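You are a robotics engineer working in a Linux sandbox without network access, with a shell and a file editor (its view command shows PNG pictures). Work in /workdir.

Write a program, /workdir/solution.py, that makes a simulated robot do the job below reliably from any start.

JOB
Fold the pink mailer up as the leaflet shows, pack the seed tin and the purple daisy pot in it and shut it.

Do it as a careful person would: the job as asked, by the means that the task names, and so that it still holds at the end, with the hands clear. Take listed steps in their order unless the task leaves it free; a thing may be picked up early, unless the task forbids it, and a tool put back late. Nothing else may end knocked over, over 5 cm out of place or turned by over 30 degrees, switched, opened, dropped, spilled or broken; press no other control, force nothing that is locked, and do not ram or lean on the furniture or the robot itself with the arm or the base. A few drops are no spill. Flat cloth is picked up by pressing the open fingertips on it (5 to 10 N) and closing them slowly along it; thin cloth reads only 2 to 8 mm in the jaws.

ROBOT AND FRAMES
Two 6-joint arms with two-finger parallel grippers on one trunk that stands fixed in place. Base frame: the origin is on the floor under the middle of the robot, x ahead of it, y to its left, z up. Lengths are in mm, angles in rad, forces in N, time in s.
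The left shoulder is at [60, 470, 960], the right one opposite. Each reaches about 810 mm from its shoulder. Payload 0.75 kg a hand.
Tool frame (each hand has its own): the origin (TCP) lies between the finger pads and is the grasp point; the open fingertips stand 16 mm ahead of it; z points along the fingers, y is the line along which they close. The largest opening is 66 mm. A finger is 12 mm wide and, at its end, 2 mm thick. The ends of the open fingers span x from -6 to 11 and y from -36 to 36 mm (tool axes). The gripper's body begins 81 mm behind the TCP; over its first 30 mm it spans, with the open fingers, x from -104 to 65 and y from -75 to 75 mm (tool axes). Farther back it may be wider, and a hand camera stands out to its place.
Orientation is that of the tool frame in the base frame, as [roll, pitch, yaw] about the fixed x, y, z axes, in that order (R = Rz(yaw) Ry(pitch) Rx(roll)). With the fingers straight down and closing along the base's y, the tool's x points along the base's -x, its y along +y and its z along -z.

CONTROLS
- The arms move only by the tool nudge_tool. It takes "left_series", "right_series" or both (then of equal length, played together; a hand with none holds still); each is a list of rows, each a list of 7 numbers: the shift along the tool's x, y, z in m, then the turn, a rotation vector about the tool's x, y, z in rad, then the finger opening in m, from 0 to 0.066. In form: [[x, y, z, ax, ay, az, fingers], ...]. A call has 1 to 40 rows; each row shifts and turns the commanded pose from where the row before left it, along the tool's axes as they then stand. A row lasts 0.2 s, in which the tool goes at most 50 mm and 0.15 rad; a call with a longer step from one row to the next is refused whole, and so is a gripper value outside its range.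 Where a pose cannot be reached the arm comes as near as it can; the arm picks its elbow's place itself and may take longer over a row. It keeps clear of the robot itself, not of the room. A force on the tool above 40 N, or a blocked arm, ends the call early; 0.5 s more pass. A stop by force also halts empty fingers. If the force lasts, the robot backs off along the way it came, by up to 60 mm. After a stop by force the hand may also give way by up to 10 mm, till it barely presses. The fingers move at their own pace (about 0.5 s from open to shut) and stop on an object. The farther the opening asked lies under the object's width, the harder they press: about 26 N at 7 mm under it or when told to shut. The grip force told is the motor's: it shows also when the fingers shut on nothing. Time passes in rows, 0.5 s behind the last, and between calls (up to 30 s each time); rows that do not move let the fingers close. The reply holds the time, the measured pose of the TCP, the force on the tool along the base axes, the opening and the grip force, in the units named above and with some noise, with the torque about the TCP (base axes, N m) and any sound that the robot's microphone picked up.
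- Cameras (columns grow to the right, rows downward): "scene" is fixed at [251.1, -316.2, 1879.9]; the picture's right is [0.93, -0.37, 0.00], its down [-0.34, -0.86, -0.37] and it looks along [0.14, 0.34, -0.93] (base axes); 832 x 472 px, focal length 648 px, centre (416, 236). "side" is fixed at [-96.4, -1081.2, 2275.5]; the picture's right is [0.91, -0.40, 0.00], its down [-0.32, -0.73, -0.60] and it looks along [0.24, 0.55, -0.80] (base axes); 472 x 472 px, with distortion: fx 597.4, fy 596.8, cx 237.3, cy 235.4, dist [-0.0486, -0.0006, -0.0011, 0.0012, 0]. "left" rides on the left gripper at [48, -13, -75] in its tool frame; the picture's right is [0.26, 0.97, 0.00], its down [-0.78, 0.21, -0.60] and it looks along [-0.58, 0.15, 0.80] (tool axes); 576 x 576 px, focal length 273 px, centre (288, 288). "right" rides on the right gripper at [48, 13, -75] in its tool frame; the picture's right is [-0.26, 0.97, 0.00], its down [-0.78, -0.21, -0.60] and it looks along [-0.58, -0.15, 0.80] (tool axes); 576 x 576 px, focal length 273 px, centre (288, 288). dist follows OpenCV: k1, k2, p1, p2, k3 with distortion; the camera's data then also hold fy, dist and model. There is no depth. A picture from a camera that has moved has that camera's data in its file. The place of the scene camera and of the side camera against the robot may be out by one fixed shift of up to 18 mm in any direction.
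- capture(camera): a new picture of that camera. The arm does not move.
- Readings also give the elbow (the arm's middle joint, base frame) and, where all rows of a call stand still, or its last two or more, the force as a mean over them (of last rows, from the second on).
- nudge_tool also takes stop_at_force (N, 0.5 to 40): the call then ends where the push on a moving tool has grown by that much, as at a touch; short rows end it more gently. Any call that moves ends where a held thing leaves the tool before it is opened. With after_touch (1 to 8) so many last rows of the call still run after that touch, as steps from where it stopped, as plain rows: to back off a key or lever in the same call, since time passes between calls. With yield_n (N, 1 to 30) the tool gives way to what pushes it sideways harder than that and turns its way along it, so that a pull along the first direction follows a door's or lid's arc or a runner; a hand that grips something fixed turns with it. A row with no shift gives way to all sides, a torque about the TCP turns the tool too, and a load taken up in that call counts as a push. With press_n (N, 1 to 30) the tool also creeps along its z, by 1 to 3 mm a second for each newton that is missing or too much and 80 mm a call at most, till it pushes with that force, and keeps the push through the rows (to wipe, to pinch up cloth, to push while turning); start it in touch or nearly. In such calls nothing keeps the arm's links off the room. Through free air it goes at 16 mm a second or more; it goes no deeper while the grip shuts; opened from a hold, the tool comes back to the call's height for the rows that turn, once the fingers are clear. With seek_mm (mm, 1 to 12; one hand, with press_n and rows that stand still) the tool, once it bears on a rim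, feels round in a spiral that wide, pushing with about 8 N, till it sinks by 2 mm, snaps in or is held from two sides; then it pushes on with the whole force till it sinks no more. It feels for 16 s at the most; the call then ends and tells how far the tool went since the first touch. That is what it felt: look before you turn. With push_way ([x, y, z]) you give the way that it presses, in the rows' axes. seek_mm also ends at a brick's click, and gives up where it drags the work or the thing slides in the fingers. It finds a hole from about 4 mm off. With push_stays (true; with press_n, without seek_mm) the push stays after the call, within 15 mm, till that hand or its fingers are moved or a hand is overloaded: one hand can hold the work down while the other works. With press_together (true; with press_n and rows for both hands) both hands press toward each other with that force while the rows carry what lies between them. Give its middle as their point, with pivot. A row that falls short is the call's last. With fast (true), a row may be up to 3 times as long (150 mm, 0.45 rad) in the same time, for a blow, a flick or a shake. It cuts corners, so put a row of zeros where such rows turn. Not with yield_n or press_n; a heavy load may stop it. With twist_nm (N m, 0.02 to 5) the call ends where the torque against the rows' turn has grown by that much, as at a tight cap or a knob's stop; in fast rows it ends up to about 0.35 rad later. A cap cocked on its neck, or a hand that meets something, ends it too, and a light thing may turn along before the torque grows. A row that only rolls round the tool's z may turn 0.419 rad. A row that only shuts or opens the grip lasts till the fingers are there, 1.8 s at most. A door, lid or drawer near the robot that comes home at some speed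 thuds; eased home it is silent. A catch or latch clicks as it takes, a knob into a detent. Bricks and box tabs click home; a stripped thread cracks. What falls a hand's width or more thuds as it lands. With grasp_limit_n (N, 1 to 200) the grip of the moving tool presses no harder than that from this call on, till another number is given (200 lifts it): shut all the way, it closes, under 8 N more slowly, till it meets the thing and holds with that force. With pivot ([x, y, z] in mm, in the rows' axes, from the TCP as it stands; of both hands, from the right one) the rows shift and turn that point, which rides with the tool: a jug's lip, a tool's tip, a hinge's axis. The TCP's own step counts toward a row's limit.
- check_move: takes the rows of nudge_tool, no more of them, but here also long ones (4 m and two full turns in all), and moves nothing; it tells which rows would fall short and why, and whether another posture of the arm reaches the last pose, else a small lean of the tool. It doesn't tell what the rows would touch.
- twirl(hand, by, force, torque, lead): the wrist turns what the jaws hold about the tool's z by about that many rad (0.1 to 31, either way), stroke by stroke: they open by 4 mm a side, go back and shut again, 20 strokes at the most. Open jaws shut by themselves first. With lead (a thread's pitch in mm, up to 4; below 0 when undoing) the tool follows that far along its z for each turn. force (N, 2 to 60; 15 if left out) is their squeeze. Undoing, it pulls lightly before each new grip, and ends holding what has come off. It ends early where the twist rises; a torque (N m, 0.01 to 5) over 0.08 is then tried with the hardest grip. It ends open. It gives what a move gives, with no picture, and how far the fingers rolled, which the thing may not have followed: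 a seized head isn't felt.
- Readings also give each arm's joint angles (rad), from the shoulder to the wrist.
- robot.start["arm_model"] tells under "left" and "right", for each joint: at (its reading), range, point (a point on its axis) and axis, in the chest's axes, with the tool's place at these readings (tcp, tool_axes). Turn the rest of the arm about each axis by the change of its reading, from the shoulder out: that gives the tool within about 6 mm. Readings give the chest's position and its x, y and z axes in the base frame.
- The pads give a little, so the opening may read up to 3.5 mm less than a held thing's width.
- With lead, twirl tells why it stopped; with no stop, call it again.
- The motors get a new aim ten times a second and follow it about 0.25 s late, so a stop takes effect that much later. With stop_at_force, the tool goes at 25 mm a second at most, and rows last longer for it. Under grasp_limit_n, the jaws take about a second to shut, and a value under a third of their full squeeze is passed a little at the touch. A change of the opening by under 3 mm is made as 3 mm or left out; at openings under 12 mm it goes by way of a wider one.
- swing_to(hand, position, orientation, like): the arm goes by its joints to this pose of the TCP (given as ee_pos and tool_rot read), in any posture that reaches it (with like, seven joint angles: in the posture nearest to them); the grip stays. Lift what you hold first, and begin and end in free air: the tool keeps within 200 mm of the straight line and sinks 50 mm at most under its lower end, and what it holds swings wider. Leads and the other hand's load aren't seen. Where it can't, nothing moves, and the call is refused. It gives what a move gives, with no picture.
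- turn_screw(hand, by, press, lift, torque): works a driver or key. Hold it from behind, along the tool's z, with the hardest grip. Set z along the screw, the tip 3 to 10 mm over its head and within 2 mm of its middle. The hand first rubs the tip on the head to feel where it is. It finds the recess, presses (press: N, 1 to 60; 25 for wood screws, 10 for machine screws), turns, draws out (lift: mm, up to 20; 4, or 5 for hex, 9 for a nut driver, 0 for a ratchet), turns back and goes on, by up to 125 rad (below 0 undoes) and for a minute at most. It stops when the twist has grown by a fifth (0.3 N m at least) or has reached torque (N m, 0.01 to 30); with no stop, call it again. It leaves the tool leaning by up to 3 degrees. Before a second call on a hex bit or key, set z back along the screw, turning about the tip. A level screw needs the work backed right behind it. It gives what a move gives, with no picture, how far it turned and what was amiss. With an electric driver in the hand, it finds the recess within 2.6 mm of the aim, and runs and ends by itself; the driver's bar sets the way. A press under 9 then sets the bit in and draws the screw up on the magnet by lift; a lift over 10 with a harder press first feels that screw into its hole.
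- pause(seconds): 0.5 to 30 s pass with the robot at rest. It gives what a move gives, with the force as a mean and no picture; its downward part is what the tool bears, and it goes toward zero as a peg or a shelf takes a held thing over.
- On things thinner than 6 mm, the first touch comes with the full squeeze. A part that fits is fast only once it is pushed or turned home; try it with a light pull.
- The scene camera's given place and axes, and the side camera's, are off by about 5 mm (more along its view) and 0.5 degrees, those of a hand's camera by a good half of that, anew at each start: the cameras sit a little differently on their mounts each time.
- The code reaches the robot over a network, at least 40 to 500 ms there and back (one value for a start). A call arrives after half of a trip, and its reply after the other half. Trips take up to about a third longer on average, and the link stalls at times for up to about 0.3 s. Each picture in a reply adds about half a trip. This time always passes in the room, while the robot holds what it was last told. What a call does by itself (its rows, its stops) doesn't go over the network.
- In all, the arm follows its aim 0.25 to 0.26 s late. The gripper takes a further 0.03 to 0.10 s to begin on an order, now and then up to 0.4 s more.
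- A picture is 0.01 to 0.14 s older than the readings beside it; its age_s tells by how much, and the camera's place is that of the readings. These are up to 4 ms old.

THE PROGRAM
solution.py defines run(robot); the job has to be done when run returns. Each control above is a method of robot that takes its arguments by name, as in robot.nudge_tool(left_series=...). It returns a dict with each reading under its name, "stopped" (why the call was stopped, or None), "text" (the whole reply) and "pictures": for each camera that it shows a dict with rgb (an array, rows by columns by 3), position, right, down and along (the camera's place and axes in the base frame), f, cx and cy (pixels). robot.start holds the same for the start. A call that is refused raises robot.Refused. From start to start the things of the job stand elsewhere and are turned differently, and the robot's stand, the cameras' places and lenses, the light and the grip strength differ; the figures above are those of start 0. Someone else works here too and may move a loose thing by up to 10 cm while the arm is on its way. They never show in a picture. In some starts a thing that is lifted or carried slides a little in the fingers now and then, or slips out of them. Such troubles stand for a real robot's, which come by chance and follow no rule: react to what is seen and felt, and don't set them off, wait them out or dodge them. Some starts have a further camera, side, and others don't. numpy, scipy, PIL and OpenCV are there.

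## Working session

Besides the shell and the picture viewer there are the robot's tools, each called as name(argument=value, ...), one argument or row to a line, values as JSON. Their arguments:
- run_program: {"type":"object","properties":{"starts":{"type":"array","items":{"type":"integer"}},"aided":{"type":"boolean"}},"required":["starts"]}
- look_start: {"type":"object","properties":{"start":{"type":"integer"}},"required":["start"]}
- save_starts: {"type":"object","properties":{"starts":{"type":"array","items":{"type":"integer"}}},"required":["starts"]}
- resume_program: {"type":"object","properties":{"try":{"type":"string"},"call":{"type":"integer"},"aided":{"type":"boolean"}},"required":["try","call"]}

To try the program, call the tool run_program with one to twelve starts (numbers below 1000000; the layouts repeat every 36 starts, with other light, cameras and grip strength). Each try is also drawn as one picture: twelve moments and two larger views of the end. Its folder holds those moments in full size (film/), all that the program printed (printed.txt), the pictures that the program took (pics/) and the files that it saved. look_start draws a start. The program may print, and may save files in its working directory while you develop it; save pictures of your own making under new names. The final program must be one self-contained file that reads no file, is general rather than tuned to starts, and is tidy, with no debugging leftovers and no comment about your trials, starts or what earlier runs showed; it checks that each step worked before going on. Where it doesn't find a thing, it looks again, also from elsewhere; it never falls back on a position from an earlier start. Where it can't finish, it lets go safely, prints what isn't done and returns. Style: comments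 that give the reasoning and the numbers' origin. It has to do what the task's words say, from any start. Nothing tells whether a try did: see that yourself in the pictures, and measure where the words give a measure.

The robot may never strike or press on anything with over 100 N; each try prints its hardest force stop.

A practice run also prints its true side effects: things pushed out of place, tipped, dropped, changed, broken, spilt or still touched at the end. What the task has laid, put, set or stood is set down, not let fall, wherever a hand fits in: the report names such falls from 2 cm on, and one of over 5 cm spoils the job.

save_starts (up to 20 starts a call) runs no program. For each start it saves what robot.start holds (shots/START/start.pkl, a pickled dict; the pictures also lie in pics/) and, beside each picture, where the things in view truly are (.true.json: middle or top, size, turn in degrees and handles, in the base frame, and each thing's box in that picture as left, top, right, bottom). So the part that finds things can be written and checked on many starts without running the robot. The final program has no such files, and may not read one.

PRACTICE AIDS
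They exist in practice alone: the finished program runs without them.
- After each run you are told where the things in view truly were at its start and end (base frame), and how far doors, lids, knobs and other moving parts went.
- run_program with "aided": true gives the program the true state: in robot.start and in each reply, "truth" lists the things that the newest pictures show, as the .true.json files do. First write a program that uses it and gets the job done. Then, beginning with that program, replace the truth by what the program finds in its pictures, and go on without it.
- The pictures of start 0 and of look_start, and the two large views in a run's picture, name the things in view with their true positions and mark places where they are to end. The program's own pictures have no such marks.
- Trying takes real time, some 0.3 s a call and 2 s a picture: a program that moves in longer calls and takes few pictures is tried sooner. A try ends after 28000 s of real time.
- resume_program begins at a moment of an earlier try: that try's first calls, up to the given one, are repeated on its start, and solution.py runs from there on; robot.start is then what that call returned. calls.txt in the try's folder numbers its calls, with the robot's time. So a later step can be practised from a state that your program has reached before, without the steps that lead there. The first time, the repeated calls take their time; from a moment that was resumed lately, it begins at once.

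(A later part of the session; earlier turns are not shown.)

```bash
cd /workdir; sed -n 1,400p src/5_job.py
```

```text
# ---------------------------------------------------------------- the job

PAD = vec(2.5, 0, 0)            # between the finger pads
HEEL = vec(6.5, 0, 16)          # the edge of the fingertips that meets the card when the hand leans
# Where the middle of the mailer's floor is brought. Flat, its lid must stay short of the
# leaflet; later, the hands need room between its front wall and the robot's platform.
FLAT_PLACE, WORK_PLACE = vec(315, 30), vec(388, 20)
TIN, POT = 'seed tin', 'purple daisy pot'
# Diameter and height; then the fingertips' height on it, the hand's dip and heading and the
# place in the box. These keep the hand off the walls and the raised lid, and the wings' way free.
THINGS = {TIN: (50, 18, 7, 79, 0, (-5, -19)), POT: (42, 36, 21, 66, 20, (19, 26))}
SIDE_U = 12.0                   # where along a side wall the fingers work


class Unfinished(Exception):
    """A part of the job failed however often it was tried."""


def viewing(hand, point, azimuth, dip, roll, distance):
    """The hand placed so that its camera sees this point beside the fingers."""
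    sight = pointing(azimuth, dip, roll)
    axes = sight @ turn((0, np.radians(20), 0))
    camera = CAMERA_ON_HAND * (1, SIDE[hand], 1)
    return Goal(point - distance * sight[:, 2] + axes @ (TIP - camera), axes, TIP, OPEN)


def wing_grip(hand, back, lid, wing, skew, at, width=None, down=0.0):
    """The jaws across a lid wing, the fingers pointing at its crease and `skew` degrees toward the back wall."""
    Q, t = panel_poses({'back': back, 'lid': lid, hand + ' wing': wing})[hand + ' wing']
    return Goal(Q @ sided(hand, *at, 0) + t, Q @ sided_axes(hand, -90 - skew, 0, -90), PAD, width, -down * UP)


def wall_jaws(hand, dip, lean=0.08):
    """Tool axes for jaws across the side wall, with the big camera housing away from the
    lid, and which finger is then the inner one."""
    fingers, up = sided(hand, lean, -cos(dip), -sin(dip)), sided(hand, 0, -sin(dip), cos(dip))
    axes = axes_of(fingers, up)
    return (axes, 1) if axes[0, 0] > 0 else (axes_of(fingers, -up), -1)


def on_ridge(hand):
    """How the shut fingers bear down on a finished side wall."""
    return sided(hand, -5, 79.5, 69), wall_jaws(hand, 52, 0.1)[0], 16, TIP, 0, sided(hand, 0, 10, 32)


class Job:
    def __init__(self, robot):
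        self.arms = Arms(robot)
        self.eyes = Eyes(robot, self.arms)
        self.angles = self.eyes.angles
        self.arms.obstacles = self.obstacles
        self.move, self.travel, self.settle = self.arms.move, self.arms.travel, self.arms.settle
        self.holding = dict.fromkeys(SIDE)      # what each hand holds, and its way off it
        self.things = {}                        # where the things stand that are not packed yet
        self.done = set()

    # ------------------------------------------------------------ looking and holding

    def obstacles(self):
        shape = Shape(self.eyes.state())
        card = np.vstack([COARSE[name] @ Q.T + t for name, Q, t in zip(NAMES, shape.turns, shape.shifts)])
        return np.vstack([np.c_[card, np.full(len(card), 6.0)][card[:, 2] > TABLE + 8], [(0, 0, 0, 0)],
                          *[(*place, TABLE + 15, 30) for place in self.things.values()]])

    def on_table(self, place):
        """A place on the table in the mailer's frame."""
        return self.arms.from_base(vec(*place, TABLE), np.eye(3))[0]

    def back_off(self, hand, distance, width=None):
        """Opens the jaws and draws the hand back along its fingers."""
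        if width is not None:
            self.move({hand: Goal(width=width, push=(0, 0, 0))}, rest=2)
        p, R = self.arms.aim(hand)
        self.move({hand: Goal(p - distance * R[:, 2], tip=np.zeros(3), push=(0, 0, 0))})

    def release(self, hand):
        if self.holding[hand]:
            (_, way_off), self.holding[hand] = self.holding[hand], None
            if way_off is None:
                self.back_off(hand, 65, 40)
            else:
                self.move({hand: [Goal(push=(0, 0, 0)), Goal(self.arms.aimed_tip(hand) + way_off)]})

    def stand_by(self, hand, high=False):
        """The hand waits beside the mailer, with all of it in its camera's view."""
        point, dip = (vec(20, 0, 120), 20) if high else (vec(0, 0, 30), 35)
        goal = viewing(hand, point, -90 * SIDE[hand] - self.eyes.state()[2], dip, 0, 360)
        if np.linalg.norm(self.arms.aimed_tip(hand) - goal.point) > 20:
            self.travel(hand, goal)
        self.arms.resync(hand)

    def look(self, *unsure, high=False, moved=4, free=False):
        """The hands that hold nothing stand by (with `free`, both), and the mailer is measured. `unsure`
        names the creases that may have changed much, `moved` how far (mm) it may have shifted."""
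        hands = [hand for hand in SIDE if free or not self.holding[hand]]
        for hand in hands:
            self.release(hand)
        for hand in hands:
            self.stand_by(hand, high)
        self.eyes.look(hands, unsure, moved)

    def holds(self, hand, what):
        return bool(self.holding[hand]) and self.holding[hand][0] == what

    def let_go(self, *unsure, high=False):
        if any(self.holding.values()):
            self.look(*unsure, high=high, moved=8, free=True)

    def bear_down(self, hand, what, point, axes, force, tip=TIP, width=OPEN, above=(0, 0, 30)):
        self.travel(hand, Goal(point + above, axes, tip, width), [Goal(point)])
        self.move({hand: Goal(point + 6 * UP)}, free=True)
        self.settle(hand, within=1.5)
        self.holding[hand] = (what, vec(*above))
        self.move({hand: [Goal(point), Goal(push=-force * UP)]}, step=3)

    def press(self, hand, what, point, *how, high=False):
        """Holds the mailer down with the fingertips, and looks where that has left it."""
        if self.holds(hand, what):
            return
        self.let_go(high=high)
        self.bear_down(hand, what, point, *how)
        self.look(high=high)
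        if np.linalg.norm((self.arms.tip(hand) - point)[:2]) > 15:
            raise Trouble('the mailer is not where the hand took hold')

    def hold_side(self, hand):
        """On the flat side wall, clear of the ears' swing. It takes more force, as it acts through a crease."""
        self.press(hand, 'side', sided(hand, -10, 142, 5), sided_axes(hand, -90, 38), 26, HEEL)

    def hold_floor(self, hand):
        """Between the standing walls, the hand leaning away from the lid."""
        self.press(hand, 'floor', sided(hand, -8, 22, 5), pointing(180, 98), 24, TIP, 46, (-12, 0, 85))

    def hold_ridge(self, hand):
        self.press(hand, 'ridge', *on_ridge(hand), high=True)

    def hold_front(self, hand):
        """Pinches the front wall, sets it upright and bears down on it."""
        if self.holds(hand, 'front'):
            return
        self.let_go('front')
        now, upright = (on_panel('front', {'front': a}, -99, 36 * SIDE[hand]) for a in (self.angles['front'], 89))
        axes = sided_axes(hand, -90, 68, 180)
        self.travel(hand, Goal(now - 50 * axes[:, 2], axes, PAD, 50), [Goal(upright)])
        self.move({hand: Goal(now)}, free=True)
        self.holding[hand] = ('front', None)
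        self.move({hand: Goal(upright, width=8)}, step=3)
        self.pinch(hand, 'front wall')
        self.move({hand: Goal(push=-16 * UP)})
        self.angles['front'] = 90
        self.look('front', moved=6)

    def pinch(self, hand, what):
        """One layer of card reads about 2 mm in the shut jaws."""
        self.move({hand: Goal(width=0)}, rest=3)
        if not 0.9 < self.arms.arm[hand].opening < 3.5:
            raise Trouble(f'the {what} is not in the jaws')

    def grip(self, hand, what, goal, then, distance=55):
        """Slides the open jaws over a panel along the fingers, and shuts them."""
        self.travel(hand, Goal(goal.point - distance * goal.axes[:, 2], goal.axes, goal.tip, goal.width), [goal, *then])
        self.move({hand: goal}, free=True)
        self.pinch(hand, what)

    def recover(self):
        """Both hands let go and draw back, the holding one last, and everything is measured anew."""
        for hand in sorted(SIDE, key=lambda hand: bool(self.holding[hand])):
            try:
                if self.holding[hand]:
                    self.release(hand)
                elif self.arms.clearance(hand) < 15:
                    self.move({hand: Goal(width=min(OPEN, self.arms.arm[hand].opening + 14), push=(0, 0, 0))}, rest=2, grasp_limit_n=200)
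                    self.back_off(hand, 65)
            except Trouble:
                self.move({hand: Goal(self.arms.aimed_tip(hand) + 40 * UP, push=(0, 0, 0))})
        self.look(*CREASES, moved=100)

    def until(self, what, done, step, *arguments, tries=4):
        """Repeats a step till its result is seen or felt."""
        lost = False
        for _ in range(tries):
            try:
                if lost:
                    self.recover()
                    lost = False
                if not done():
                    step(*arguments)
                if done():
                    return
            except Trouble as trouble:
                print(f'trying again to {what}: {trouble}')
                lost = True
        raise Unfinished(what)

    # ------------------------------------------------------------ getting ready

    def survey(self):
        """Finds the blank, calibrates both arms and the scene camera on it, and maps the table."""
        eyes, arms = self.eyes, self.arms
        for azimuth in (90, 60, 115):
            for hand, s in SIDE.items():
                self.travel(hand, viewing(hand, self.on_table((400, 30 * s)), -azimuth * s, 50, 0, 500))
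                arms.resync(hand)
            if eyes.find_blank():
                break
        else:
            raise Trouble('the mailer is not in sight')
        eyes.sightings.clear()
        for hand, s in SIDE.items():
            away = Goal(arms.aimed_tip(hand), arms.aim(hand)[1], TIP)
            for azimuth, dip, roll in ((90, 48, 0), (50, 62, -90), (15, 70, 180), (75, 45, 180), (100, 55, -90), (70, 62, 0)):
                goal = viewing(hand, vec(50, 0, 0), -azimuth * s - eyes.state()[2], dip, roll * s, 330)
                try:
                    if arms.gap(hand, goal.point, goal.axes) > 25:
                        self.travel(hand, goal)
                        eyes.sight(hand)
                except Trouble:
                    continue
            self.travel(hand, away)
        eyes.finish_survey()
        self.done.add('survey')

    def in_the_way(self, places, margin=0):
        """Whether things at these places would meet the hands or the blank on its way."""
        u, v = np.moveaxis(places - WORK_PLACE, -1, 0)
        blocked = u < np.interp(v, [-310, -235, -120, -50], [125, 166, 166, 213]) - margin
        for state in np.linspace(self.eyes.state(), np.r_[FLAT_PLACE, np.zeros(1 + len(CREASES))], 8):
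            rim = RIM[::3] @ yawed(np.radians(state[2])).T + vec(*state[:2], 0)
            blocked |= cdist(places.reshape(-1, 2), rim[:, :2]).min(1).reshape(blocked.shape) < 42 - margin
        return blocked

    def spare_reach(self, name, places):
        """How much farther out the right hand could take this thing at the dip it is packed at."""
        return 588 + 216 * cos(THINGS[name][3]) - np.linalg.norm(places - shoulder(RIGHT)[:2], axis=-1)

    def parked(self, name):
        return not self.in_the_way(self.things[name], 7) and self.spare_reach(name, self.things[name]) > 0

    def pick(self, name, dip, then):
        """Takes a thing up with the right hand. `then` gives the goals that follow, for the hand's axes."""
        _, height, low = THINGS[name][:3]
        arms = self.arms
        for _ in range(3):
            place, options = self.things.pop(name), []
            for heading in range(-50, 100, 10):
                axes = pointing(heading - self.eyes.state()[2], dip, 180)
                gap = arms.gap(RIGHT, self.on_table(place) + low * UP, axes)
                options.append((abs(heading - 10) / 10 - min(gap, 15), axes))
            self.things[name] = place
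            for _, axes in sorted(options, key=lambda option: option[0]):
                point = self.on_table(place) + low * UP
                try:
                    self.travel(RIGHT, Goal(point + (height + 35) * UP, axes, TIP, OPEN), [Goal(point), *then(point, axes)])
                    break
                except Trouble:
                    continue
            else:
                raise Trouble(f'the {name} is out of reach')
            self.settle(RIGHT)
            self.things[name] = self.eyes.find_thing(name, place, [RIGHT])
            if np.linalg.norm(self.things[name] - place) < 20:
                break
        point = self.on_table(self.things[name]) + low * UP
        self.move({RIGHT: Goal(point + (height - low + 8) * UP)}, free=True)
        self.settle(RIGHT)
        self.move({RIGHT: Goal(point)}, step=8)
        self.move({RIGHT: Goal(width=20)}, rest=5, grasp_limit_n=12)
        self.check_held(name)
        return then(point, axes)

    def check_held(self, name):
        if not -7 < self.arms.arm[RIGHT].opening - THINGS[name][0] < 3:
            raise Trouble(f'the {name} is not in the jaws')

    def set_down(self, name, point, way_off):
        """Lowers the held thing till it stands, and lets go."""
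        self.check_held(name)
        self.settle(RIGHT)
        self.move({RIGHT: Goal(point + 7 * UP)}, step=12)
        self.move({RIGHT: Goal(point - 4 * UP)}, step=3)
        self.check_held(name)
        self.move({RIGHT: Goal(width=self.arms.arm[RIGHT].opening + 8)}, rest=3, grasp_limit_n=200)
        self.move({RIGHT: Goal(point + way_off)}, step=12)

    def park(self, name):
        """Moves a thing to a free spot beyond the right side wall."""
        self.things[name] = self.eyes.find_thing(name, self.things[name], [])
        other = self.things[TIN if name == POT else POT]
        # The pot is taken at a flatter dip, so it can stand farther out than the tin.
        wish = (555, -260) if name == TIN else (645, -280)
        room = self.eyes.room(self.things.values())
        beside = np.roll(room, -15, axis=1)         # the hand is wide, and the leaflet stands to the left
        cost = (np.linalg.norm(MAP - wish, axis=2) + 5 * np.maximum(0, 45 - room) + 4 * np.maximum(0, 35 - beside)
                + np.maximum(0, 90 - np.linalg.norm(MAP - other, axis=2)) ** 2 / 3 + 1000 * self.in_the_way(MAP)
                + 3000 * ((self.spare_reach(name, MAP) < 15) | (room < 28)))
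        spot = MAP[np.unravel_index(cost.argmin(), cost.shape)]
        end = self.on_table(spot) + THINGS[name][2] * UP
        lift = (48 if np.linalg.norm(self.things[name] - other) + np.linalg.norm(spot - other) < np.linalg.norm(spot - self.things[name]) + 110 else 18) * UP
        dip = THINGS[name][3] - 14 * (self.spare_reach(name, self.things[name]) < 0)
        home = pointing(8 - self.eyes.state()[2], dip, 180)
        way = self.pick(name, dip, lambda point, axes: [Goal(point + lift), Goal(end + lift, home), Goal(end)])
        self.move({RIGHT: way[:-1]}, free=True)
        self.set_down(name, end, 65 * UP)
        self.things[name] = self.eyes.find_thing(name, spot, [RIGHT])

    def off_place(self, place):
        x, y, heading = self.eyes.state()[:3]
        return abs(x - place[0]) > 9 or abs(y - place[1]) > 18 or not -4.5 < heading < 3.5

    def slide(self, place):
        """Drags the mailer to a place and squares it, by the fingertips of both hands pressed on it:
        on its middle, clear of the platform, while it is flat, and later on the flat side walls."""
        self.let_go()
        x, y = self.arms.origin[:2]
        flat = (vec(np.clip(310 - x, 25, 85), np.clip((place[1] - y) / 8, -18, 18), 5), 55, -78)
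        middle, apart, azimuth = flat if self.angles['back'] < 15 else (vec(-10, 0, 5), 138, -90)
        square, ends = self.arms.axes.T, {}
        for hand in SIDE:
            point = middle + square @ sided(hand, 0, apart, 0)
            self.bear_down(hand, 'slide', point, square @ sided_axes(hand, azimuth, 40), 14, HEEL, 0)
            ends[hand] = self.on_table(place) + square @ point
        # The soft joints trail under the drag, so what is still missing is added to the aim.
        aims = dict(ends)
        for _ in range(4):
            self.move({hand: Goal(aims[hand]) for hand in SIDE}, step=8)
            short = {hand: (ends[hand] - self.arms.tip(hand)) * (1, 1, 0) for hand in SIDE}
            if max(abs((self.arms.axes @ miss) / (2, 5, 1)).max() for miss in short.values()) < 1:
                break
            aims = {hand: aims[hand] + 0.8 * short[hand] for hand in SIDE}
        self.move({hand: Goal(ends[hand] - short[hand]) for hand in SIDE}, step=8)
        for hand in SIDE:
            self.release(hand)
        self.arms.reframe(vec(*place, TABLE), np.eye(3))
        self.look(moved=25)

    # ------------------------------------------------------------ front and back wall

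    def prise(self, hand, crease, out, length, angle):
        """Lifts a flap off the table. A fingertip slides along the table into its cut edge and
        presses on it toward the crease; the pad's friction then carries the edge up its arc."""
        depth = min(15, length * sin(max(angle, 0)))
        axes = pointing(np.degrees(np.arctan2(-out[1], -out[0])), 80, -90)

        def edge(a, force):
            along = cos(a) * out + sin(a) * UP
            return Goal(crease + length * along + depth * axes[:, 2], push=-force * along)

        arc = [edge(angle + a, 8 if depth < 8 else 5) for a in (3, 6, 12, 18, 26, 34, 42, 50, 58, 66, 74) if angle + a < 78]
        start = edge(angle, 0).point
        self.travel(hand, Goal(start + 9 * out + 45 * UP, axes, pad_tip(1), OPEN), [Goal(start), *arc])
        self.move({hand: Goal(start + 9 * out + 6 * UP)}, free=True)
        self.settle(hand)
        if start[2] < 2:
            self.move({hand: [Goal(start + 6 * out), Goal(push=-10 * UP)]}, step=3)
            start[2] = self.arms.tip(hand)[2]
            self.move({hand: [Goal(start + 6 * out, push=-6 * UP), Goal(start, push=-11 * out - 6 * UP)]}, step=3)
        else:
            self.move({hand: [Goal(start + 6 * out), edge(angle, 4)]}, step=3)
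        self.move({hand: [*arc, Goal(push=(0, 0, 0)), Goal(arc[-1].point + 47 * out - 8 * UP)]})

    def prise_wing(self):
        """The left lid wing, bent up a little, is the handle by which the back wall is raised."""
        self.press(RIGHT, 'lid', vec(170, -52, 5), pointing(70, 46), 16, HEEL)
        self.prise(LEFT, vec(182, 72, 0), vec(0, 1, 0), 56.5, self.angles['left wing'])
        self.angles['left wing'] = 30
        self.look('left wing')

    def raise_back(self):
        """Lid and back wall go up together. The wing unbends on the way, which keeps the arm in reach."""
        self.press(RIGHT, 'flat floor', vec(4, -50, 5), pointing(76, 38), 18, HEEL, 24)

        def at(back, wing=None):
            return wing_grip(LEFT, back, np.interp(back, [30, 90], [0, -3]),
                             np.interp(back, [0, 90], [38, 10]) if wing is None else wing, 15, (178, 110))

        first = at(self.angles['back'], max(self.angles['left wing'], 38 - self.angles['back']))
        first.width = 40
        way = [at(a) for a in [*range(int(self.angles['back']) + 5, 98, 4), 90, 80, 70, 60, 50, 42]]
        self.grip(LEFT, 'lid wing', first, way)
        self.move({LEFT: way})
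        self.back_off(LEFT, 55, 34)
        self.release(RIGHT)
        self.angles.update({'back': 40, 'left wing': 24})
        self.look('back', 'left wing')

    def bend_front(self):
        """No finger gets under the flat front wall. So it is held down while the rest of the
        mailer is swung up about its crease, by the lid wing."""
        self.press(RIGHT, 'front wall', vec(-85, -30, 5), pointing(66, 41), 16, HEEL, 22, (-18, -50, 60))
        now, crease = self.angles['back'], vec(-54, 0, CARD / 2)

        def at(a):
            goal, swing = wing_grip(LEFT, np.interp(a, [0, 30], [now, 46]), 0, 15, 25, (182, 110)), turn((0, -np.radians(a), 0))
            return Goal(crease + swing @ (goal.point - crease), swing @ goal.axes, PAD)

        way = [at(a) for a in (*range(7, 64, 7), 54, 44, 34, 24, 16, 8, 0)]
        self.grip(LEFT, 'lid wing', wing_grip(LEFT, now, self.angles['lid'], self.angles['left wing'], 25, (182, 110), 44), way)
        self.move({LEFT: way[:-4]})
```

```bash
cd /workdir; sed -n 400,740p src/5_job.py
```

```text
        self.move({LEFT: way[:-4]})
        self.release(RIGHT)
        self.move({LEFT: way[-4:]})
        self.back_off(LEFT, 55, 34)
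        self.angles['front'] = 27
        self.look('front', 'back', 'left wing', moved=15)

    def overfold_back(self):
        """A crease springs back to about six tenths of how far it was bent, so the wall has to go
        to some 145 degrees to stay upright. The left hand takes it as far as the platform
        lets it; then a finger of the right hand presses it on down."""
        self.hold_side(RIGHT)

        def at(back, down=0):
            return wing_grip(LEFT, back, np.interp(back, [44, 90, 160], [0, -7, -10]),
                             np.interp(back, [44, 90, 130], [25, 10, -3]), 32, (185, 110), down=down)

        def finger(back, down=0, off=4):
            return Goal(on_panel('back', {'back': back}, 104, -55, -off), pointing(125, 45, -60), TIP, 0, -down * UP)

        now = self.angles['back']
        first = wing_grip(LEFT, now, self.angles['lid'], self.angles['left wing'], 32, (185, 110), 44)
        way = [at(a, np.interp(a, [44, 70, 128], [0, 4, 6])) for a in np.linspace(now, 130, 18)[1:]]
        self.grip(LEFT, 'lid wing', first, [*way, at(150)])
        self.move({LEFT: way})
        self.angles.update({'back': 128, 'lid': -4, 'left wing': -3})
        self.release(RIGHT)
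        self.travel(RIGHT, finger(128, off=35), [finger(128), finger(165)])
        self.move({RIGHT: finger(128, 3)}, step=6)
        self.move({LEFT: [at(136, 5), at(143, 3), at(150, 2)], RIGHT: [finger(138, 6), finger(146, 8), finger(154, 10)]}, step=6)
        self.back_off(LEFT, 55, 30)
        self.move({RIGHT: finger(162, 13)}, step=6, rest=2)
        self.move({RIGHT: [finger(a, (a - 100) / 10) for a in range(160, 99, -10)] + [finger(88), Goal(finger(88).point + (22, -25, 15))]})
        self.angles.update({'back': 83, 'lid': 0, 'left wing': 8})
        self.look('back', 'lid', 'left wing', moved=20)

    def overfold_front(self):
        """A finger under the raised edge stands the wall up and presses it on over the floor.
        It works near the holding hand, so that the push does not turn the mailer."""
        self.hold_side(RIGHT)
        now = self.angles['front']
        depth = min(15, 64.2 * sin(now) - 2)

        def at(a, force=0, off=1.4):
            width, axes = np.interp(a, [90, 120, 150], [66, 30, 3]), pointing(0, np.interp(a, [90, 150], [80, 68]), -90)
            if a < 80:
                point = on_panel('front', {'front': a}, -118.2, -62, -off) + depth * axes[:, 2]
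            else:
                point = on_panel('front', {'front': a}, -118.2 + depth, -62, -off)
            return Goal(point, axes, pad_tip(1, width), width, force * (vec(cos(a), 0, -sin(a)) if a < 90 else -UP))

        first = at(now, 2)
        self.travel(LEFT, Goal(first.point + (-12, 0, 50), first.axes, first.tip, OPEN), [first, at(150)])
        self.move({LEFT: Goal(first.point + (-12, 0, 0))}, free=True)
        self.settle(LEFT)
        self.move({LEFT: [first] + [at(a, 4) for a in np.arange(now + 4, 61, 7)]}, step=5)
        self.move({LEFT: [at(a, force) for a, force in ((70, 3), (79, 2)) if a > now] + [at(a, (a - 90) / 9) for a in range(90, 141, 10)]})
        self.move({LEFT: at(156, 12)}, step=5, rest=2)
        self.move({LEFT: [at(a, (a - 90) / 9) for a in range(140, 89, -10)] + [at(79, 0, 8), Goal((-80, -62, 95))]})
        self.angles['front'] = 74
        self.look('front')

    # ------------------------------------------------------------ ears and side walls

    def squeeze(self, hand, flap, along, reach):
        """Folds a flap that is already well bent flat onto its panel, so that it stays at a right
        angle. One finger swings it round while the other waits behind the panel; then the jaws
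        shut on both layers. Returns whether they did: two layers read 4 to 7 mm."""
        Q, t = panel_poses({**self.angles, flap: 0})[flap]
        crease, inside, axis = Q @ vec(along, PANELS[flap][1][1], 0) + t, Q[:, 2], Q @ vec(*PANELS[flap][2], 0)
        out = np.cross(inside, axis)
        fingers = -cos(26) * out - sin(26) * np.sign(axis[2]) * axis
        pad = 1 if axes_of(fingers, inside)[2, 0] < 0 else -1
        axes = axes_of(fingers, pad * inside)

        def at(a, force=0, off=2.4):
            onward = cos(a) * inside - sin(a) * out
            point = crease + reach * (cos(a) * out + sin(a) * inside) - off * onward
            width = (point - crease) @ inside + np.interp(a, [110, 135], [10, 2.5]) if a >= 90 else reach + 11
            return Goal(point, axes, pad_tip(pad, width), width, force * onward)

        now = min(self.angles[flap], 85)
        first = at(now, off=14)
        way = [at(a, force) for a, force in (*zip(np.linspace(now, 90, 4), (0, 1, 1.5, 1.5)), (105, 1.5), (120, 1), (132, 0), (144, 0), (154, 0))]
        self.travel(hand, Goal(first.point - 35 * fingers, axes, first.tip, first.width), way)
        self.move({hand: first}, free=True)
        self.settle(hand)
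        self.move({hand: way})
        self.move({hand: Goal(width=0, tip=TIP)}, rest=3)
        caught = 3.2 < self.arms.arm[hand].opening < 12
        self.move({hand: [at(a) for a in (150, 135, 120, 100, 90)] + [at(90, off=25)]})
        self.back_off(hand, 35)
        self.angles[flap] = 96
        if caught:
            self.done.add(flap)

    def fold_ear(self, hand, wall):
        """The shut fingertips sweep the ear inward, close to the floor where the wall gives least."""
        self.hold_floor(OTHER[hand])
        ear, end = f'{hand} {wall} ear', 1 if wall == 'back' else -1

        def at(a, off=4):
            return Goal(on_panel(ear, {**self.angles, ear: a}, 66 * end, 122 * SIDE[hand], -off),
                        sided_axes(hand, -90 - end * np.interp(a, [0, 110], [30, -5]), 40), TIP, 0)

        now = self.angles[ear]
        if now < 45:
            first, way = at(now, 22), [at(a) for a in (10, 25, 45, 70, 95, 120) if a > now]
            self.travel(hand, Goal(first.point + sided(hand, 0, 25, 15), first.axes, TIP, 0), way)
            self.move({hand: first}, free=True)
            self.settle(hand)
            self.move({hand: way}, step=6)
            self.move({hand: [at(100), at(80), at(60), at(45), at(45, 14)]})
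            self.back_off(hand, 40)
            self.angles[ear] = 58
        self.squeeze(hand, ear, 84 * end, 24)
        self.look(ear, wall)

    def lean_lid(self):
        """Bends the lid back a little, out of the way of the hands that fold the side walls,
        and brings the back wall upright again."""
        self.hold_front(RIGHT)

        def at(back, lid, wing, width=None):
            return wing_grip(LEFT, back, lid, wing, 20, (165, 100), width)

        way = [at(90, a, -14) for a in (-8, -16, -24, -38)] + [at(88, -24, -3), at(88, -12, -3)]
        self.grip(LEFT, 'lid wing', at(self.angles['back'], self.angles['lid'], self.angles['left wing'], 45), way)
        self.move({LEFT: way})
        self.back_off(LEFT, 55, 45)
        self.angles.update({'back': 84, 'lid': -11, 'left wing': 0})
        self.done.add('lean')
        self.look('back', 'lid', 'left wing', high=True)

    def fold_side(self, hand):
        """Stands the outer wall up and rolls the inner wall over the ears, down into its slots."""
        holder, s = OTHER[hand], SIDE[hand]
        self.hold_front(holder)
        chain = [f'{hand} {part}' for part in ('outer', 'top', 'inner')]

        def under(a):
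            """The shut fingers under the flap's end, which they raise to this angle."""
            axes, pad = wall_jaws(hand, 38, 0.2)
            slant, depth = max(a, 60), np.interp(a, [60, 88], [34, 50])
            return Goal(sided(hand, SIDE_U, 83.4 + 135.5 * cos(a) - depth * cos(slant) + 3 * sin(slant),
                              1.4 + 135.5 * sin(a) - depth * sin(slant) - 3 * cos(slant)),
                        axes @ yawed(-s * np.radians(np.interp(a, [24, 88], [102, 80]))), pad_tip(pad, 0), 0)

        def on_inner(outer, top, inner, along, dip, off=2.0, clear=0, roll=0):
            """One finger on the inner wall; the other, once the jaws open, stands `clear` of the upright outer wall."""
            axes, pad = wall_jaws(hand, dip)
            point = on_panel(chain[2], dict(zip(chain, (outer, top, inner))), SIDE_U, (155.1 + along) * s, -off)
            width = 0 if roll else (85.3 + clear - s * point[1]) / sin(dip)
            return Goal(point, axes @ yawed(-s * np.radians(roll)), pad_tip(pad, width), width)

        def on_outer(a, off=2.0):
            """One finger under the ridge of the outer wall, the other over the inner wall."""
            (axes, pad), width = wall_jaws(hand, a / 2 + 22), np.interp(a, [70, 90], [64, 52])
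            return Goal(on_panel(chain[0], {chain[0]: a}, SIDE_U, 132 * s, -off), axes, pad_tip(-pad, width), width)

        over = [on_inner(*x) for x in ((91, 15, 8, 13, 44, 4.5, 0, 70), (91, 35, 8, 13, 56, 4.5, 0, 45), (91, 55, 8, 13, 68, 3.5, 0, 20),
                                       (91, 70, 8, 14, 74, 3, 10), (91, 82, 10, 16, 76, 2.4, 12), (91, 80, 30, 22, 82, 2.4, 11))]
        down = [on_inner(*x) for x in ((91, 80, 50, 33, 88, 2, 6), (90, 82, 58, 46, 90, 2, 1), (90, 84, 64, 58, 90))]
        # The finger rises as it pushes the inner wall home, which eases the tabs over the floor.
        home = [on_inner(90, *x, 90, 1.4) for x in ((82, 78, 57), (76, 91, 54), (68, 105, 51), (64, 117, 48))]
        outer, top, inner = (self.angles[name] for name in chain)
        if top + inner > 60:
            first, way = on_outer(outer, 12), [on_outer(a) for a in np.linspace(outer, 89, 5)]
            self.travel(hand, Goal(first.point - 60 * first.axes[:, 2], first.axes, first.tip, first.width), way + down + home)
            self.move({hand: first}, free=True)
            self.move({hand: way}, step=8)
        else:
            way = [under(a) for a in (24, 30, 36, 44, 52, 60, 68, 76, 82, 88)]
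            self.travel(hand, Goal(sided(hand, SIDE_U, 240, 35), way[0].axes, way[0].tip, 0), way + over + down + home)
            self.move({hand: Goal(sided(hand, SIDE_U, 232, 9))}, free=True)
            self.settle(hand)
            # The holding hand tips the mailer about its far edge, which lifts the flap off the table.
            grip, axes = self.arms.aimed_tip(holder), self.arms.aim(holder)[1]
            edge, tipped = sided(holder, 0, 83.4, 0), turn((s * np.radians(10), 0, 0))
            self.move({holder: Goal(edge + tipped @ (grip - edge), tipped @ axes, push=(0, 0, 0))}, step=6)
            self.move({hand: [Goal(sided(hand, SIDE_U, 203, 9)), way[0]]}, step=8)
            self.move({holder: [Goal(grip, axes), Goal(push=-14 * UP)], hand: way[1:3]}, step=6)
            self.angles.update(zip(chain, (27, 10, 9)))
            self.eyes.look([holder], chain, 6)
            self.move({hand: way[3:]})
            self.move({hand: over}, step=6)
        self.move({hand: down}, step=6)
        self.arms.clicks = 0
        self.move({hand: home}, step=3)
        for grip in (10, 13):
            if self.arms.clicks < 2:
                # Squeezed home, then lightly pinched, the inner wall is drawn down into its slots by the sliding fingers.
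                self.move({hand: Goal(width=0, tip=TIP)}, rest=3, grasp_limit_n=200)
                self.move({hand: [Goal(push=-2 * grip * UP), Goal(self.arms.aimed_tip(hand) - 6 * UP)]}, step=2, rest=2, grasp_limit_n=grip)
                self.move({hand: Goal(self.arms.tip(hand) - 2 * UP, push=(0, 0, 0))})
        self.move({hand: Goal(width=24, tip=TIP)}, rest=3, grasp_limit_n=200)
        self.back_off(hand, 85)
        self.angles.update(zip(chain, (90, 81, 98)))
        self.angles.update({f'{hand} front ear': 90, f'{hand} back ear': 90})
        self.look(*chain, 'back')
        if self.side_stands(hand) and self.arms.clicks < 2:
            self.bear_down(hand, 'ridge', *on_ridge(hand))
            self.look()

    def side_stands(self, hand):
        return self.angles[hand + ' outer'] > 82 and self.angles[hand + ' top'] + self.angles[hand + ' inner'] > 165

    # ------------------------------------------------------------ packing and shutting

    def pack(self, name):
        """The thing is carried round the lid's wing and in over the side wall."""
        _, _, low, dip, heading, place = THINGS[name]
        self.let_go()
        self.things[name] = self.eyes.find_thing(name, self.things[name], [])
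        end, axes = vec(*place, CARD + low), pointing(heading, dip, 180)
        way = self.pick(name, dip, lambda point, _: [
            Goal(point + 46 * UP), Goal((point[0], min(point[1], -235), 46 + low)), Goal((-30, -225, 46 + low), axes),
            Goal((-30, -190, 80 + low)), Goal((-30, end[1], 80 + low)), Goal(end + (-8, 0, 76)), Goal(end)])
        self.move({RIGHT: way[:-1]}, free=True)
        self.set_down(name, end, vec(-12, 0, 95))
        del self.things[name]
        self.look()

    def bend_tuck(self):
        self.hold_ridge(RIGHT)

        def at(tuck, lid=-6, width=None):
            Q, t = panel_poses({'back': 90, 'lid': lid, 'tuck': tuck})['tuck']
            return Goal(Q @ vec(262, 57, 0) + t, Q @ pointing(-112, 0, -90), PAD, width)

        now = self.angles['tuck']
        way = [at(a) for a in (*np.arange(now, 130, 15), 138, 120, 105, 90, 75)]
        self.grip(LEFT, 'tuck flap', at(now, self.angles['lid'] + self.angles['back'] - 90, 50), way, 45)
        self.move({LEFT: way})
        self.back_off(LEFT, 55, 36)
        self.angles.update({'tuck': 68, 'lid': -7})
        self.look('tuck', 'lid', high=True)

    def fold_wing(self, hand):
        """The lid gives way to a push, so the wing is first rolled round in loose jaws."""
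        self.hold_ridge(OTHER[hand])
        wing = hand + ' wing'

        def at(a, width=None, back=0):
            Q, t = panel_poses({**self.angles, wing: a})[wing]
            fingers = Q @ sided(hand, -sin(14), -cos(14), 0)
            axes = min((axes_of(fingers, k * Q[:, 2]) for k in (1, -1)), key=lambda R: R[2, 0])
            return Goal(Q @ sided(hand, 172, 92, 0) + t - back * fingers, axes, TIP, width)

        now = self.angles[wing]
        if now < 40:
            way = [at(a) for a in (*np.linspace(now, 106, 9), 93, 80, 66, 53)]
            self.travel(hand, at(now, 40, 60), way)
            self.move({hand: at(now, 40)}, free=True)
            self.move({hand: Goal(width=6)}, rest=2)
            self.move({hand: way})
            self.back_off(hand, 55, 30)
            self.angles[wing] = 45
        self.squeeze(hand, wing, 155, 33)
        self.look(wing, 'lid', high=True)

    def shut_lid(self, hand=RIGHT):
        """The open jaws straddle the corner of lid and tuck. They hold the tuck bent in so far
        that it passes inside the front wall, which takes 108 degrees, and carry the lid down."""
        self.hold_ridge(OTHER[hand])
        s = SIDE[hand]

        def straddle(lid, tuck, along, dip, gap=0, force=0):
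            ahead, across = vec(cos(dip), 0, -sin(dip)), vec(sin(dip), 0, cos(dip))
            axes, pad = axes_of(cos(28) * ahead - vec(0, s * sin(28), 0), across), -1
            if axes[1, 0] * s < 0:
                axes, pad = axes @ yawed(np.pi), 1
            angles = {'back': 90, 'lid': lid, 'tuck': tuck}
            point = on_panel('tuck', angles, 223.7 + along, 24 * s, -3)
            top = np.array([on_panel('lid', angles, u, 0, -2.5) for u in range(225, 170, -2)]) - point
            width = min(OPEN, (top[top @ ahead <= max(0, top[0] @ ahead)] @ across).max() + gap)
            return Goal(point, axes, pad_tip(pad, width), width, -force * vec(cos(lid), 0, sin(lid)))

        now, tuck = self.angles['lid'] + self.angles['back'] - 90, self.angles['tuck']
        way = [straddle(*x) for x in ((now, tuck, 30, 80, 14), (now + 2, 100, 30, 80, 14), (now + 4, 126, 30, 80, 10))]
        way += [straddle(lid, np.interp(lid, [57, 72], [132, 118]), np.interp(lid, [10, 57, 72], [28, 22, 16]), np.interp(lid, [10, 72], [80, 64]), 0, 1.5)
                for lid in (10, 22, 34, 46, 57, 65, 72) if lid > now + 4]
        last = way[-1]
        press = [Goal(on_panel('lid', {'back': 90, 'lid': lid}, 203, 24 * s, -3), last.axes, pad_tip(-np.sign(last.tip[1]), 52), 52, -force * UP)
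                 for lid, force in ((72, 1), (80, 2), (86, 3), (90, 4), (90, 10))]
        self.travel(hand, Goal(way[0].point + 30 * UP, way[0].axes, way[0].tip, way[0].width), way + press)
        self.settle(hand)
        self.move({hand: way}, step=8)
        self.move({hand: press}, step=5, rest=2)
        self.move({hand: [Goal(push=(0, 0, 0)), Goal(press[-1].point + 60 * UP)]})
        self.angles.update({'lid': 90, 'tuck': 89})
        self.look('lid', 'tuck', free=True)

    # ------------------------------------------------------------ all of it

    def plan(self):
        """Each part of the job in the leaflet's order: its name, the test that it is done, and the step that does it."""
        angles, done = self.angles, self.done
        yield 'find the mailer', lambda: 'survey' in done, self.survey
        for name in THINGS:
            yield f'find the {name}', lambda: name in self.things, lambda: self.things.update({name: self.eyes.find_thing(name, None, list(SIDE))})
        for name in sorted(THINGS, key=lambda name: -self.things[name][0]):
            yield f'move the {name} aside', lambda: self.parked(name), self.park, name
        yield 'draw the blank into reach', lambda: not self.off_place(FLAT_PLACE), self.slide, FLAT_PLACE
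        yield 'prise up a lid wing', lambda: angles['left wing'] > 24, self.prise_wing
        yield 'raise the back wall', lambda: angles['back'] > 26, self.raise_back
        yield 'slide the mailer out', lambda: not self.off_place(WORK_PLACE), self.slide, WORK_PLACE
        yield 'bend the front wall', lambda: angles['front'] > 16, self.bend_front
        yield 'fold the back wall', lambda: angles['back'] > 74, self.overfold_back
        yield 'square the mailer', lambda: not self.off_place(WORK_PLACE), self.slide, WORK_PLACE
        yield 'fold the front wall', lambda: angles['front'] > 64, self.overfold_front
        for hand in SIDE:
            for wall in ('back', 'front'):
                ear = f'{hand} {wall} ear'
                yield f'fold the {ear}', lambda: ear in done and angles[ear] > 80, self.fold_ear, hand, wall
        yield 'lean the lid back', lambda: 'lean' in done and angles['back'] > 77, self.lean_lid
        for hand in SIDE:
            yield f'fold the {hand} side wall', lambda: self.side_stands(hand), self.fold_side, hand
        for name in THINGS:
            yield f'pack the {name}', lambda: name not in self.things, self.pack, name
        yield 'bend the tuck flap', lambda: angles['tuck'] > 55, self.bend_tuck
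        for hand in SIDE:
            yield f'fold the {hand} lid wing', lambda: angles[hand + ' wing'] > 84, self.fold_wing, hand
        yield 'shut the lid', lambda: angles['lid'] + angles['back'] > 172, self.shut_lid


def run(robot):
    job = Job(robot)
    try:
        for part in job.plan():
            job.until(*part)
    except Unfinished as what:
        print(f'Not done: could not {what}, nor do what comes after it.')
        try:
            job.recover()
        except Trouble as trouble:
            print(f'The hands may not be clear: {trouble}')
    else:
        print('The mailer is folded, packed and shut.')
```

```bash
cd /workdir; sed -n 288,302p src/4_see.py; cat runs/066_start12/sum.txt; grep -n "slide" runs/066_start12/out.txt | head -50; ls runs/066_start12 | head -50
```

```text
        self.scene = (scene.axes, scene.place)
        self.overview.axes, self.overview.place = self.scene
        views = [scene]
        for _, _, _, (place, axes), view in self.sightings:
            view.place, view.axes = self.arms.to_base(place, axes)
            views.append(view)
        self.bare = np.max([from_above(view, np.maximum(view.table, view.card)) for view in views], 0) > 0.5
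        self.views = views

    def room(self, things):
        """For each cell, how far it is to the table's edge or to anything but the mailer and these things."""
        for place in things:
            self.bare |= np.linalg.norm(MAP - place, axis=2) < 32
        return CELL * cv2.distanceTransform(cv2.morphologyEx(self.bare.astype(np.uint8), cv2.MORPH_CLOSE, np.ones((5, 5))), cv2.DIST_L2, 5)
c32 find the mailer [301  15   3]
   cal [-0.9 -0.   0.   1.4  1.   0.6] [-1.3 -0.6  0.1  5.  -0.7 -2.6] 12 err [0.9 2.6 0.5]
c35 find the seed tin [301  15   3]
c38 find the purple daisy pot [301  15   3]
c62 move the seed tin aside [301  15   3]
c90 move the purple daisy pot aside [301  15   3]
NOT DONE draw the blank into reach
72:92 slide.bear_down |l [28 56 10] e[-1 -1 -1] F[-2 3 3] box(-1,-3,-1,t0)
73:93 slide.bear_down |l [28 56 4] e[0 0 -1] F[-2 0 16] box(-1,-3,-1,t0)
75:95 slide.bear_down |r [22 -53 11] e[0 0 0] F[-3 -3 4] box(-1,-3,-1,t0)
76:96 slide.bear_down |r [22 -52 5] e[1 1 0] F[-1 -1 16] box(-1,-3,-1,t0)
77:97 slide |l [46 68 4] e[0 2 -1] F[-2 2 17] |r [32 -42 5] e[0 2 0] F[-2 -4 16] box(-1,-3,-1,t0)
78:98 slide |l [46 70 4] e[0 3 -1] F[1 -3 7] |r [34 -40 5] e[1 1 0] F[-2 -3 17] box(-1,-3,-1,t0)
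79:99 slide.release |l [47 68 35] e[1 0 0] F[3 -3 -6] box(-1,-3,-1,t0)
80:100 slide.release |r [33 -39 38] e[1 3 3] F[3 4 -6] box(-1,-3,-1,t0)
83:107 slide.bear_down |l [28 57 12] e[0 0 1] F[-2 3 4]
84:108 slide.bear_down |l [28 56 4] e[0 -1 -1] F[-1 1 16]
86:110 slide.bear_down |r [22 -54 11] e[0 -1 0] F[-3 -4 4]
87:111 slide.bear_down |r [24 -52 5] e[2 1 0] F[0 0 15]
88:112 slide |l [48 70 4] e[1 1 -1] F[-3 1 17] |r [36 -40 5] e[1 0 0] F[-2 -3 17]
89:113 slide |l [49 71 4] e[1 1 -1] F[-3 1 18] |r [36 -40 5] e[0 1 0] F[-4 -2 17]
90:114 slide.release |l [49 69 36] e[2 -1 1] F[4 -3 -6]
91:115 slide.release |r [36 -38 37] e[0 2 2] F[4 5 -5]
94:122 slide.bear_down |l [27 56 10] e[-1 -1 -1] F[-2 3 4]
95:124 slide.bear_down |l [28 56 4] e[0 -1 -1] F[-2 2 14]
97:126 slide.bear_down |r [22 -52 12] e[0 1 1] F[-3 -4 3]
98:127 slide.bear_down |r [23 -51 5] e[1 2 0] F[-2 -1 16]
99:128 slide |l [46 70 4] e[0 0 -1] F[-3 1 17] |r [35 -39 5] e[1 1 0] F[-3 -4 18]
100:129 slide |l [46 70 4] e[0 0 -1] F[3 -3 13] |r [38 -39 5] e[3 0 0] F[-3 -3 18]
101:130 slide.release |l [46 69 35] e[0 -1 0] F[3 -3 -5]
102:131 slide.release |r [37 -38 37] e[2 1 2] F[3 4 -6]
105:138 slide.bear_down |l [28 56 12] e[0 0 1] F[-2 3 3]
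106:139 slide.bear_down |l [27 54 4] e[-1 -2 -1] F[-2 2 17]
108:141 slide.bear_down |r [20 -53 12] e[-2 1 1] F[-3 -4 3]
109:145 slide.bear_down |r [22 -52 5] e[0 1 0] F[-1 -2 17]
110:146 slide |l [47 69 4] e[1 0 -1] F[-3 1 17] |r [36 -40 5] e[1 0 0] F[-3 -4 16]
111:147 slide |l [48 69 4] e[1 0 -1] F[-3 1 17] |r [37 -39 5] e[1 1 0] F[-3 -3 17]
112:148 slide.release |l [48 70 35] e[1 0 0] F[3 -4 -6]
113:149 slide.release |r [37 -38 35] e[1 1 0] F[4 4 -6]
c32.pkl
c35.pkl
c38.pkl
c62.pkl
c90.pkl
calls.txt
film
film.png
look0007.pkl
look0009.pkl
look0011.pkl
look0013.pkl
look0015.pkl
look0017.pkl
look0020.pkl
look0022.pkl
look0024.pkl
look0026.pkl
look0028.pkl
look0030.pkl
look0035.pkl
look0038.pkl
look0039.pkl
look0045.pkl
look0062.pkl
look0063.pkl
look0069.pkl
look0073.pkl
look0090.pkl
look0105.pkl
look0120.pkl
look0136.pkl
look0154.pkl
map.pkl
out.txt
pics
printed.txt
solution.py
sum.txt
trace.pkl
```

```bash
cd /workdir; cat runs/063_start7/sum.txt; grep -n "slide" runs/063_start7/out.txt | head -40; cat runs/063_start21/sum.txt; grep -n "slide" runs/063_start21/out.txt | head -40
```

```text
c31 find the mailer [384  85  22]
   cal [ 0.4 -0.1  0.4 -1.3  0.1  0. ] [-0.8 -0.1 -0.2  1.9  2.2 -2.6] 11 err [-3.7  0.9 -0.2]
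c34 find the seed tin [384  85  22]
c37 find the purple daisy pot [384  85  22]
c37 move the purple daisy pot aside [384  85  22]
c58 move the seed tin aside [384  85  22]
NOT DONE draw the blank into reach
55:60 slide.press |l [-9 0 12] e[-4 0 1] F[0 0 3] box(3,-2,0,t0)
56:63 slide.press~ |l [-4 1 4] e[1 1 -1] F[-3 7 15] box(3,-2,1,t0)
57:64 slide.press |l [-4 1 4] e[1 1 -1] F[0 1 22] box(3,-2,1,t0)
59:70 slide~ |l [-7 4 4] e[23 8 -1] F[5 8 26]
60:71 slide~ |l [-21 0 4] e[32 9 -1] F[8 6 22] w64.8 box(-12,-4,-4,t0)
61:72 slide~ |l [-40 -7 5] e[35 9 0] F[8 7 22] w64.8 box(-30,-9,-7,t0)
62:73 slide |l [-56 -13 4] e[35 7 -1] F[8 8 22] box(-44,-13,-8,t0)
63:74 slide~ |l [-70 -16 4] e[42 8 -1] F[9 7 25] w64.8 box(-58,-18,-9,t0)
64:75 slide |l [-80 -19 4] e[43 7 -1] F[11 10 30] w64.8 box(-68,-21,-10,t0)
65:76 slide |l [-111 -22 4] e[22 5 -1] F[6 -2 14] box(-95,-23,-10,t0)
66:77 slide |l [-111 -21 4] e[4 4 -1] F[2 -5 10] box(-95,-23,-10,t0)
67:78 slide~ |l [-110 -20 4] e[-14 1 -1] F[-3 -7 8] box(-94,-22,-11,t0)
68:79 slide |l [-107 -18 4] e[-16 2 -1] F[-4 -2 6] box(-92,-20,-11,t0)
69:80 slide.release~ |l [-90 -18 6] e[1 2 1] F[0 -1 -3] box(-86,-19,-11,t0)
70:81 slide.release |l [-89 -21 35] e[2 -1 0] F[0 -1 -4] box(-86,-19,-11,t0)
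73:87 slide.press |l [-7 -1 11] e[-2 -1 0] F[0 0 2]
74:89 slide.press~ |l [-4 0 4] e[1 0 -1] F[1 -3 8]
75:90 slide.press |l [-4 0 4] e[1 0 -1] F[1 -3 16]
77:94 slide |l [-2 2 4] e[0 7 -1] F[-6 12 25] box(1,-3,-0,t0)
78:95 slide |l [0 -3 4] e[2 9 -1] F[-4 14 26] box(4,-8,-1,t0)
79:96 slide |l [-1 -1 4] e[1 4 -1] F[2 -8 7] box(3,-7,-1,t0)
80:97 slide.release~ |l [-1 -2 5] e[1 3 0] F[1 -1 -4] box(3,-7,-1,t0)
81:98 slide.release |l [0 -4 33] e[2 1 -2] F[1 -1 -4] box(3,-7,-1,t0)
84:104 slide.press |l [-7 -1 12] e[-2 -1 1] F[0 -1 2]
85:106 slide.press~ |l [-4 0 4] e[1 0 -1] F[-3 5 14]
86:107 slide.press |l [-4 0 4] e[1 0 -1] F[-1 1 22]
88:111 slide |l [-5 6 4] e[1 4 -1] F[-5 10 23]
89:112 slide |l [-4 6 4] e[3 7 -1] F[-5 15 26]
90:113 slide |l [-3 3 4] e[5 7 -1] F[-5 15 27] box(1,-2,-0,t0)
91:114 slide |l [-5 6 4] e[1 3 -1] F[3 -9 8]
92:115 slide.release~ |l [-5 4 5] e[1 2 0] F[1 -3 -3]
93:116 slide.release |l [-3 2 35] e[3 0 0] F[0 0 -5]
96:122 slide.press |l [-7 -1 13] e[-2 -1 2] F[0 0 3]
97:124 slide.press~ |l [-4 -2 4] e[1 -2 -1] F[0 0 9]
98:125 slide.press |l [-4 -1 4] e[1 -1 -1] F[1 -4 19]
100:129 slide |l [-4 3 4] e[1 2 -1] F[-3 5 19]
101:130 slide |l [-4 3 4] e[1 2 -1] F[-3 4 19]
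102:131 slide.release~ |l [-3 1 5] e[2 0 0] F[0 -1 1]
103:132 slide.release |l [-3 2 35] e[3 0 0] F[0 -1 -5]
c33 find the mailer [344  71   1]
   cal [ 0.  -0.1 -0.1  0.9  0.2 -4.1] [ 0.9  0.1  0.3 -3.3  0.8 -0.3] 12 err [-2.6 -3.9 -0.1]
c36 find the seed tin [344  71   1]
c39 find the purple daisy pot [344  71   1]
c39 move the purple daisy pot aside [344  71   1]
c63 move the seed tin aside [344  71   1]
c87 draw the blank into reach [312  32   0]
c127 prise up a lid wing [314  33  -1] LW=35
c164 raise the back wall [314  33   0] back=37 LW=25
c188 slide the mailer out [387  24   0] back=33
c218 bend the front wall [391  27   0] front=27
c252 fold the back wall [379  29  -4] back=86 LBE=-9 LW=9 RBE=-9
c252 square the mailer [379  29  -4]
c276 fold the front wall [380  29  -4] front=77
c321 fold the left back ear [379  28  -4] back=80 LBE=94
c351 fold the left front ear [380  28  -4] front=74 LFE=101
c396 fold the right back ear [378  31  -5] back=74 LFE=77 RBE=101
c424 fold the right front ear [379  31  -5] RFE=101
c454 lean the lid back [380  32  -3] front=90 back=81 lid=-5 LFE=82 LW=-1
   >> 503 stopped in row 4 (left hand): the force on the tool passed its limit at 40 N (the readings are from after the stop); the commanded pose is now the measured one
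trying again to fold the left side wall: a move ended early: stopped in row 4 (left hand): the force on the tool passed its limit at 40 N (the readings are from after the stop); the commanded pose is now the measured one
   >> 532 stopped in row 4 (left hand): the force on the tool passed its limit at 40 N (the readings are from after the stop); the commanded pose is now the measured one
trying again to fold the left side wall: a move ended early: stopped in row 4 (left hand): the force on the tool passed its limit at 40 N (the readings are from after the stop); the commanded pose is now the measured one
   >> 561 stopped in row 4 (left hand): the force on the tool passed its limit at 40 N (the readings are from after the stop); the commanded pose is now the measured one
trying again to fold the left side wall: a move ended early: stopped in row 4 (left hand): the force on the tool passed its limit at 40 N (the readings are from after the stop); the commanded pose is now the measured one
NOT DONE fold the left side wall
57:65 slide.press |l [-9 2 9] e[-4 2 -2] F[0 2 2] box(3,4,-0,t0)
58:67 slide.press~ |l [-6 0 4] e[-1 0 -1] F[-3 4 11] box(3,4,-0,t0)
59:68 slide.press |l [-6 0 4] e[-1 0 -1] F[-1 1 21] box(3,4,-0,t0)
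61:74 slide~ |l [-9 -6 3] e[12 16 -2] F[-4 15 26]
62:75 slide~ |l [-12 -20 3] e[22 21 -2] F[0 14 25] box(-3,-15,1,t0)
63:76 slide |l [-14 -24 3] e[23 21 -2] F[0 14 24] box(-5,-19,1,t0)
64:77 slide~ |l [-25 -39 3] e[29 21 -2] F[4 12 24] box(-15,-33,-0,t0)
65:78 slide |l [-29 -42 3] e[29 21 -2] F[1 14 25] box(-18,-37,-0,t0)
66:79 slide |l [-50 -52 3] e[16 14 -2] F[6 0 10] box(-34,-45,-1,t0)
67:80 slide |l [-53 -52 3] e[2 8 -2] F[0 2 9] box(-36,-46,-1,t0)
68:81 slide |l [-52 -47 3] e[-15 -3 -2] F[2 -7 9] box(-36,-42,-1,t0)
69:82 slide.release~ |l [-39 -42 5] e[-2 3 0] F[0 1 -3] box(-32,-39,-1,t0)
70:83 slide.release |l [-38 -45 35] e[0 0 0] F[1 -1 -4] box(-32,-39,-1,t0)
127:-- slide the mailer out
129:166 slide.press |l [-9 4 8] e[-4 4 -3] F[-3 4 2]
130:169 slide.press~ |l [-6 1 3] e[-1 1 -2] F[-1 1 10]
131:170 slide.press |l [-6 1 3] e[-1 1 -2] F[0 -2 21]
133:175 slide~ |l [5 -5 4] e[-12 -2 -1] F[-10 10 24] w64.6 box(10,-7,-1,t0) back=35
134:176 slide~ |l [23 -13 4] e[-16 -5 -1] F[-11 7 22] w64.6 box(27,-14,-2,t0)
135:177 slide~ |l [41 -18 4] e[-20 -7 -1] F[-11 5 20] w64.6 box(45,-20,-2,t0)
136:178 slide |l [47 -20 4] e[-19 -8 -1] F[-12 8 22] w64.4 box(51,-21,-1,t0)
137:179 slide |l [56 -21 4] e[-27 -15 -1] F[-11 3 17] box(60,-22,-1,t0)
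138:180 slide |l [72 -7 4] e[-20 -9 -1] F[-1 -7 10] box(74,-10,0,t0) back=33
139:181 slide |l [74 -7 4] e[-13 -4 -1] F[-10 9 21] box(76,-10,1,t0)
140:182 slide |l [71 -4 4] e[5 8 -1] F[8 -7 8] box(73,-8,0,t0)
141:183 slide.release~ |l [62 -10 5] e[-4 2 0] F[2 -2 -4] box(73,-8,0,t0)
142:184 slide.release |l [66 -14 37] e[0 -2 2] F[0 -1 -5] box(73,-8,0,t0)
144:# c188 slide the mailer out [387  24   0] back=33
```

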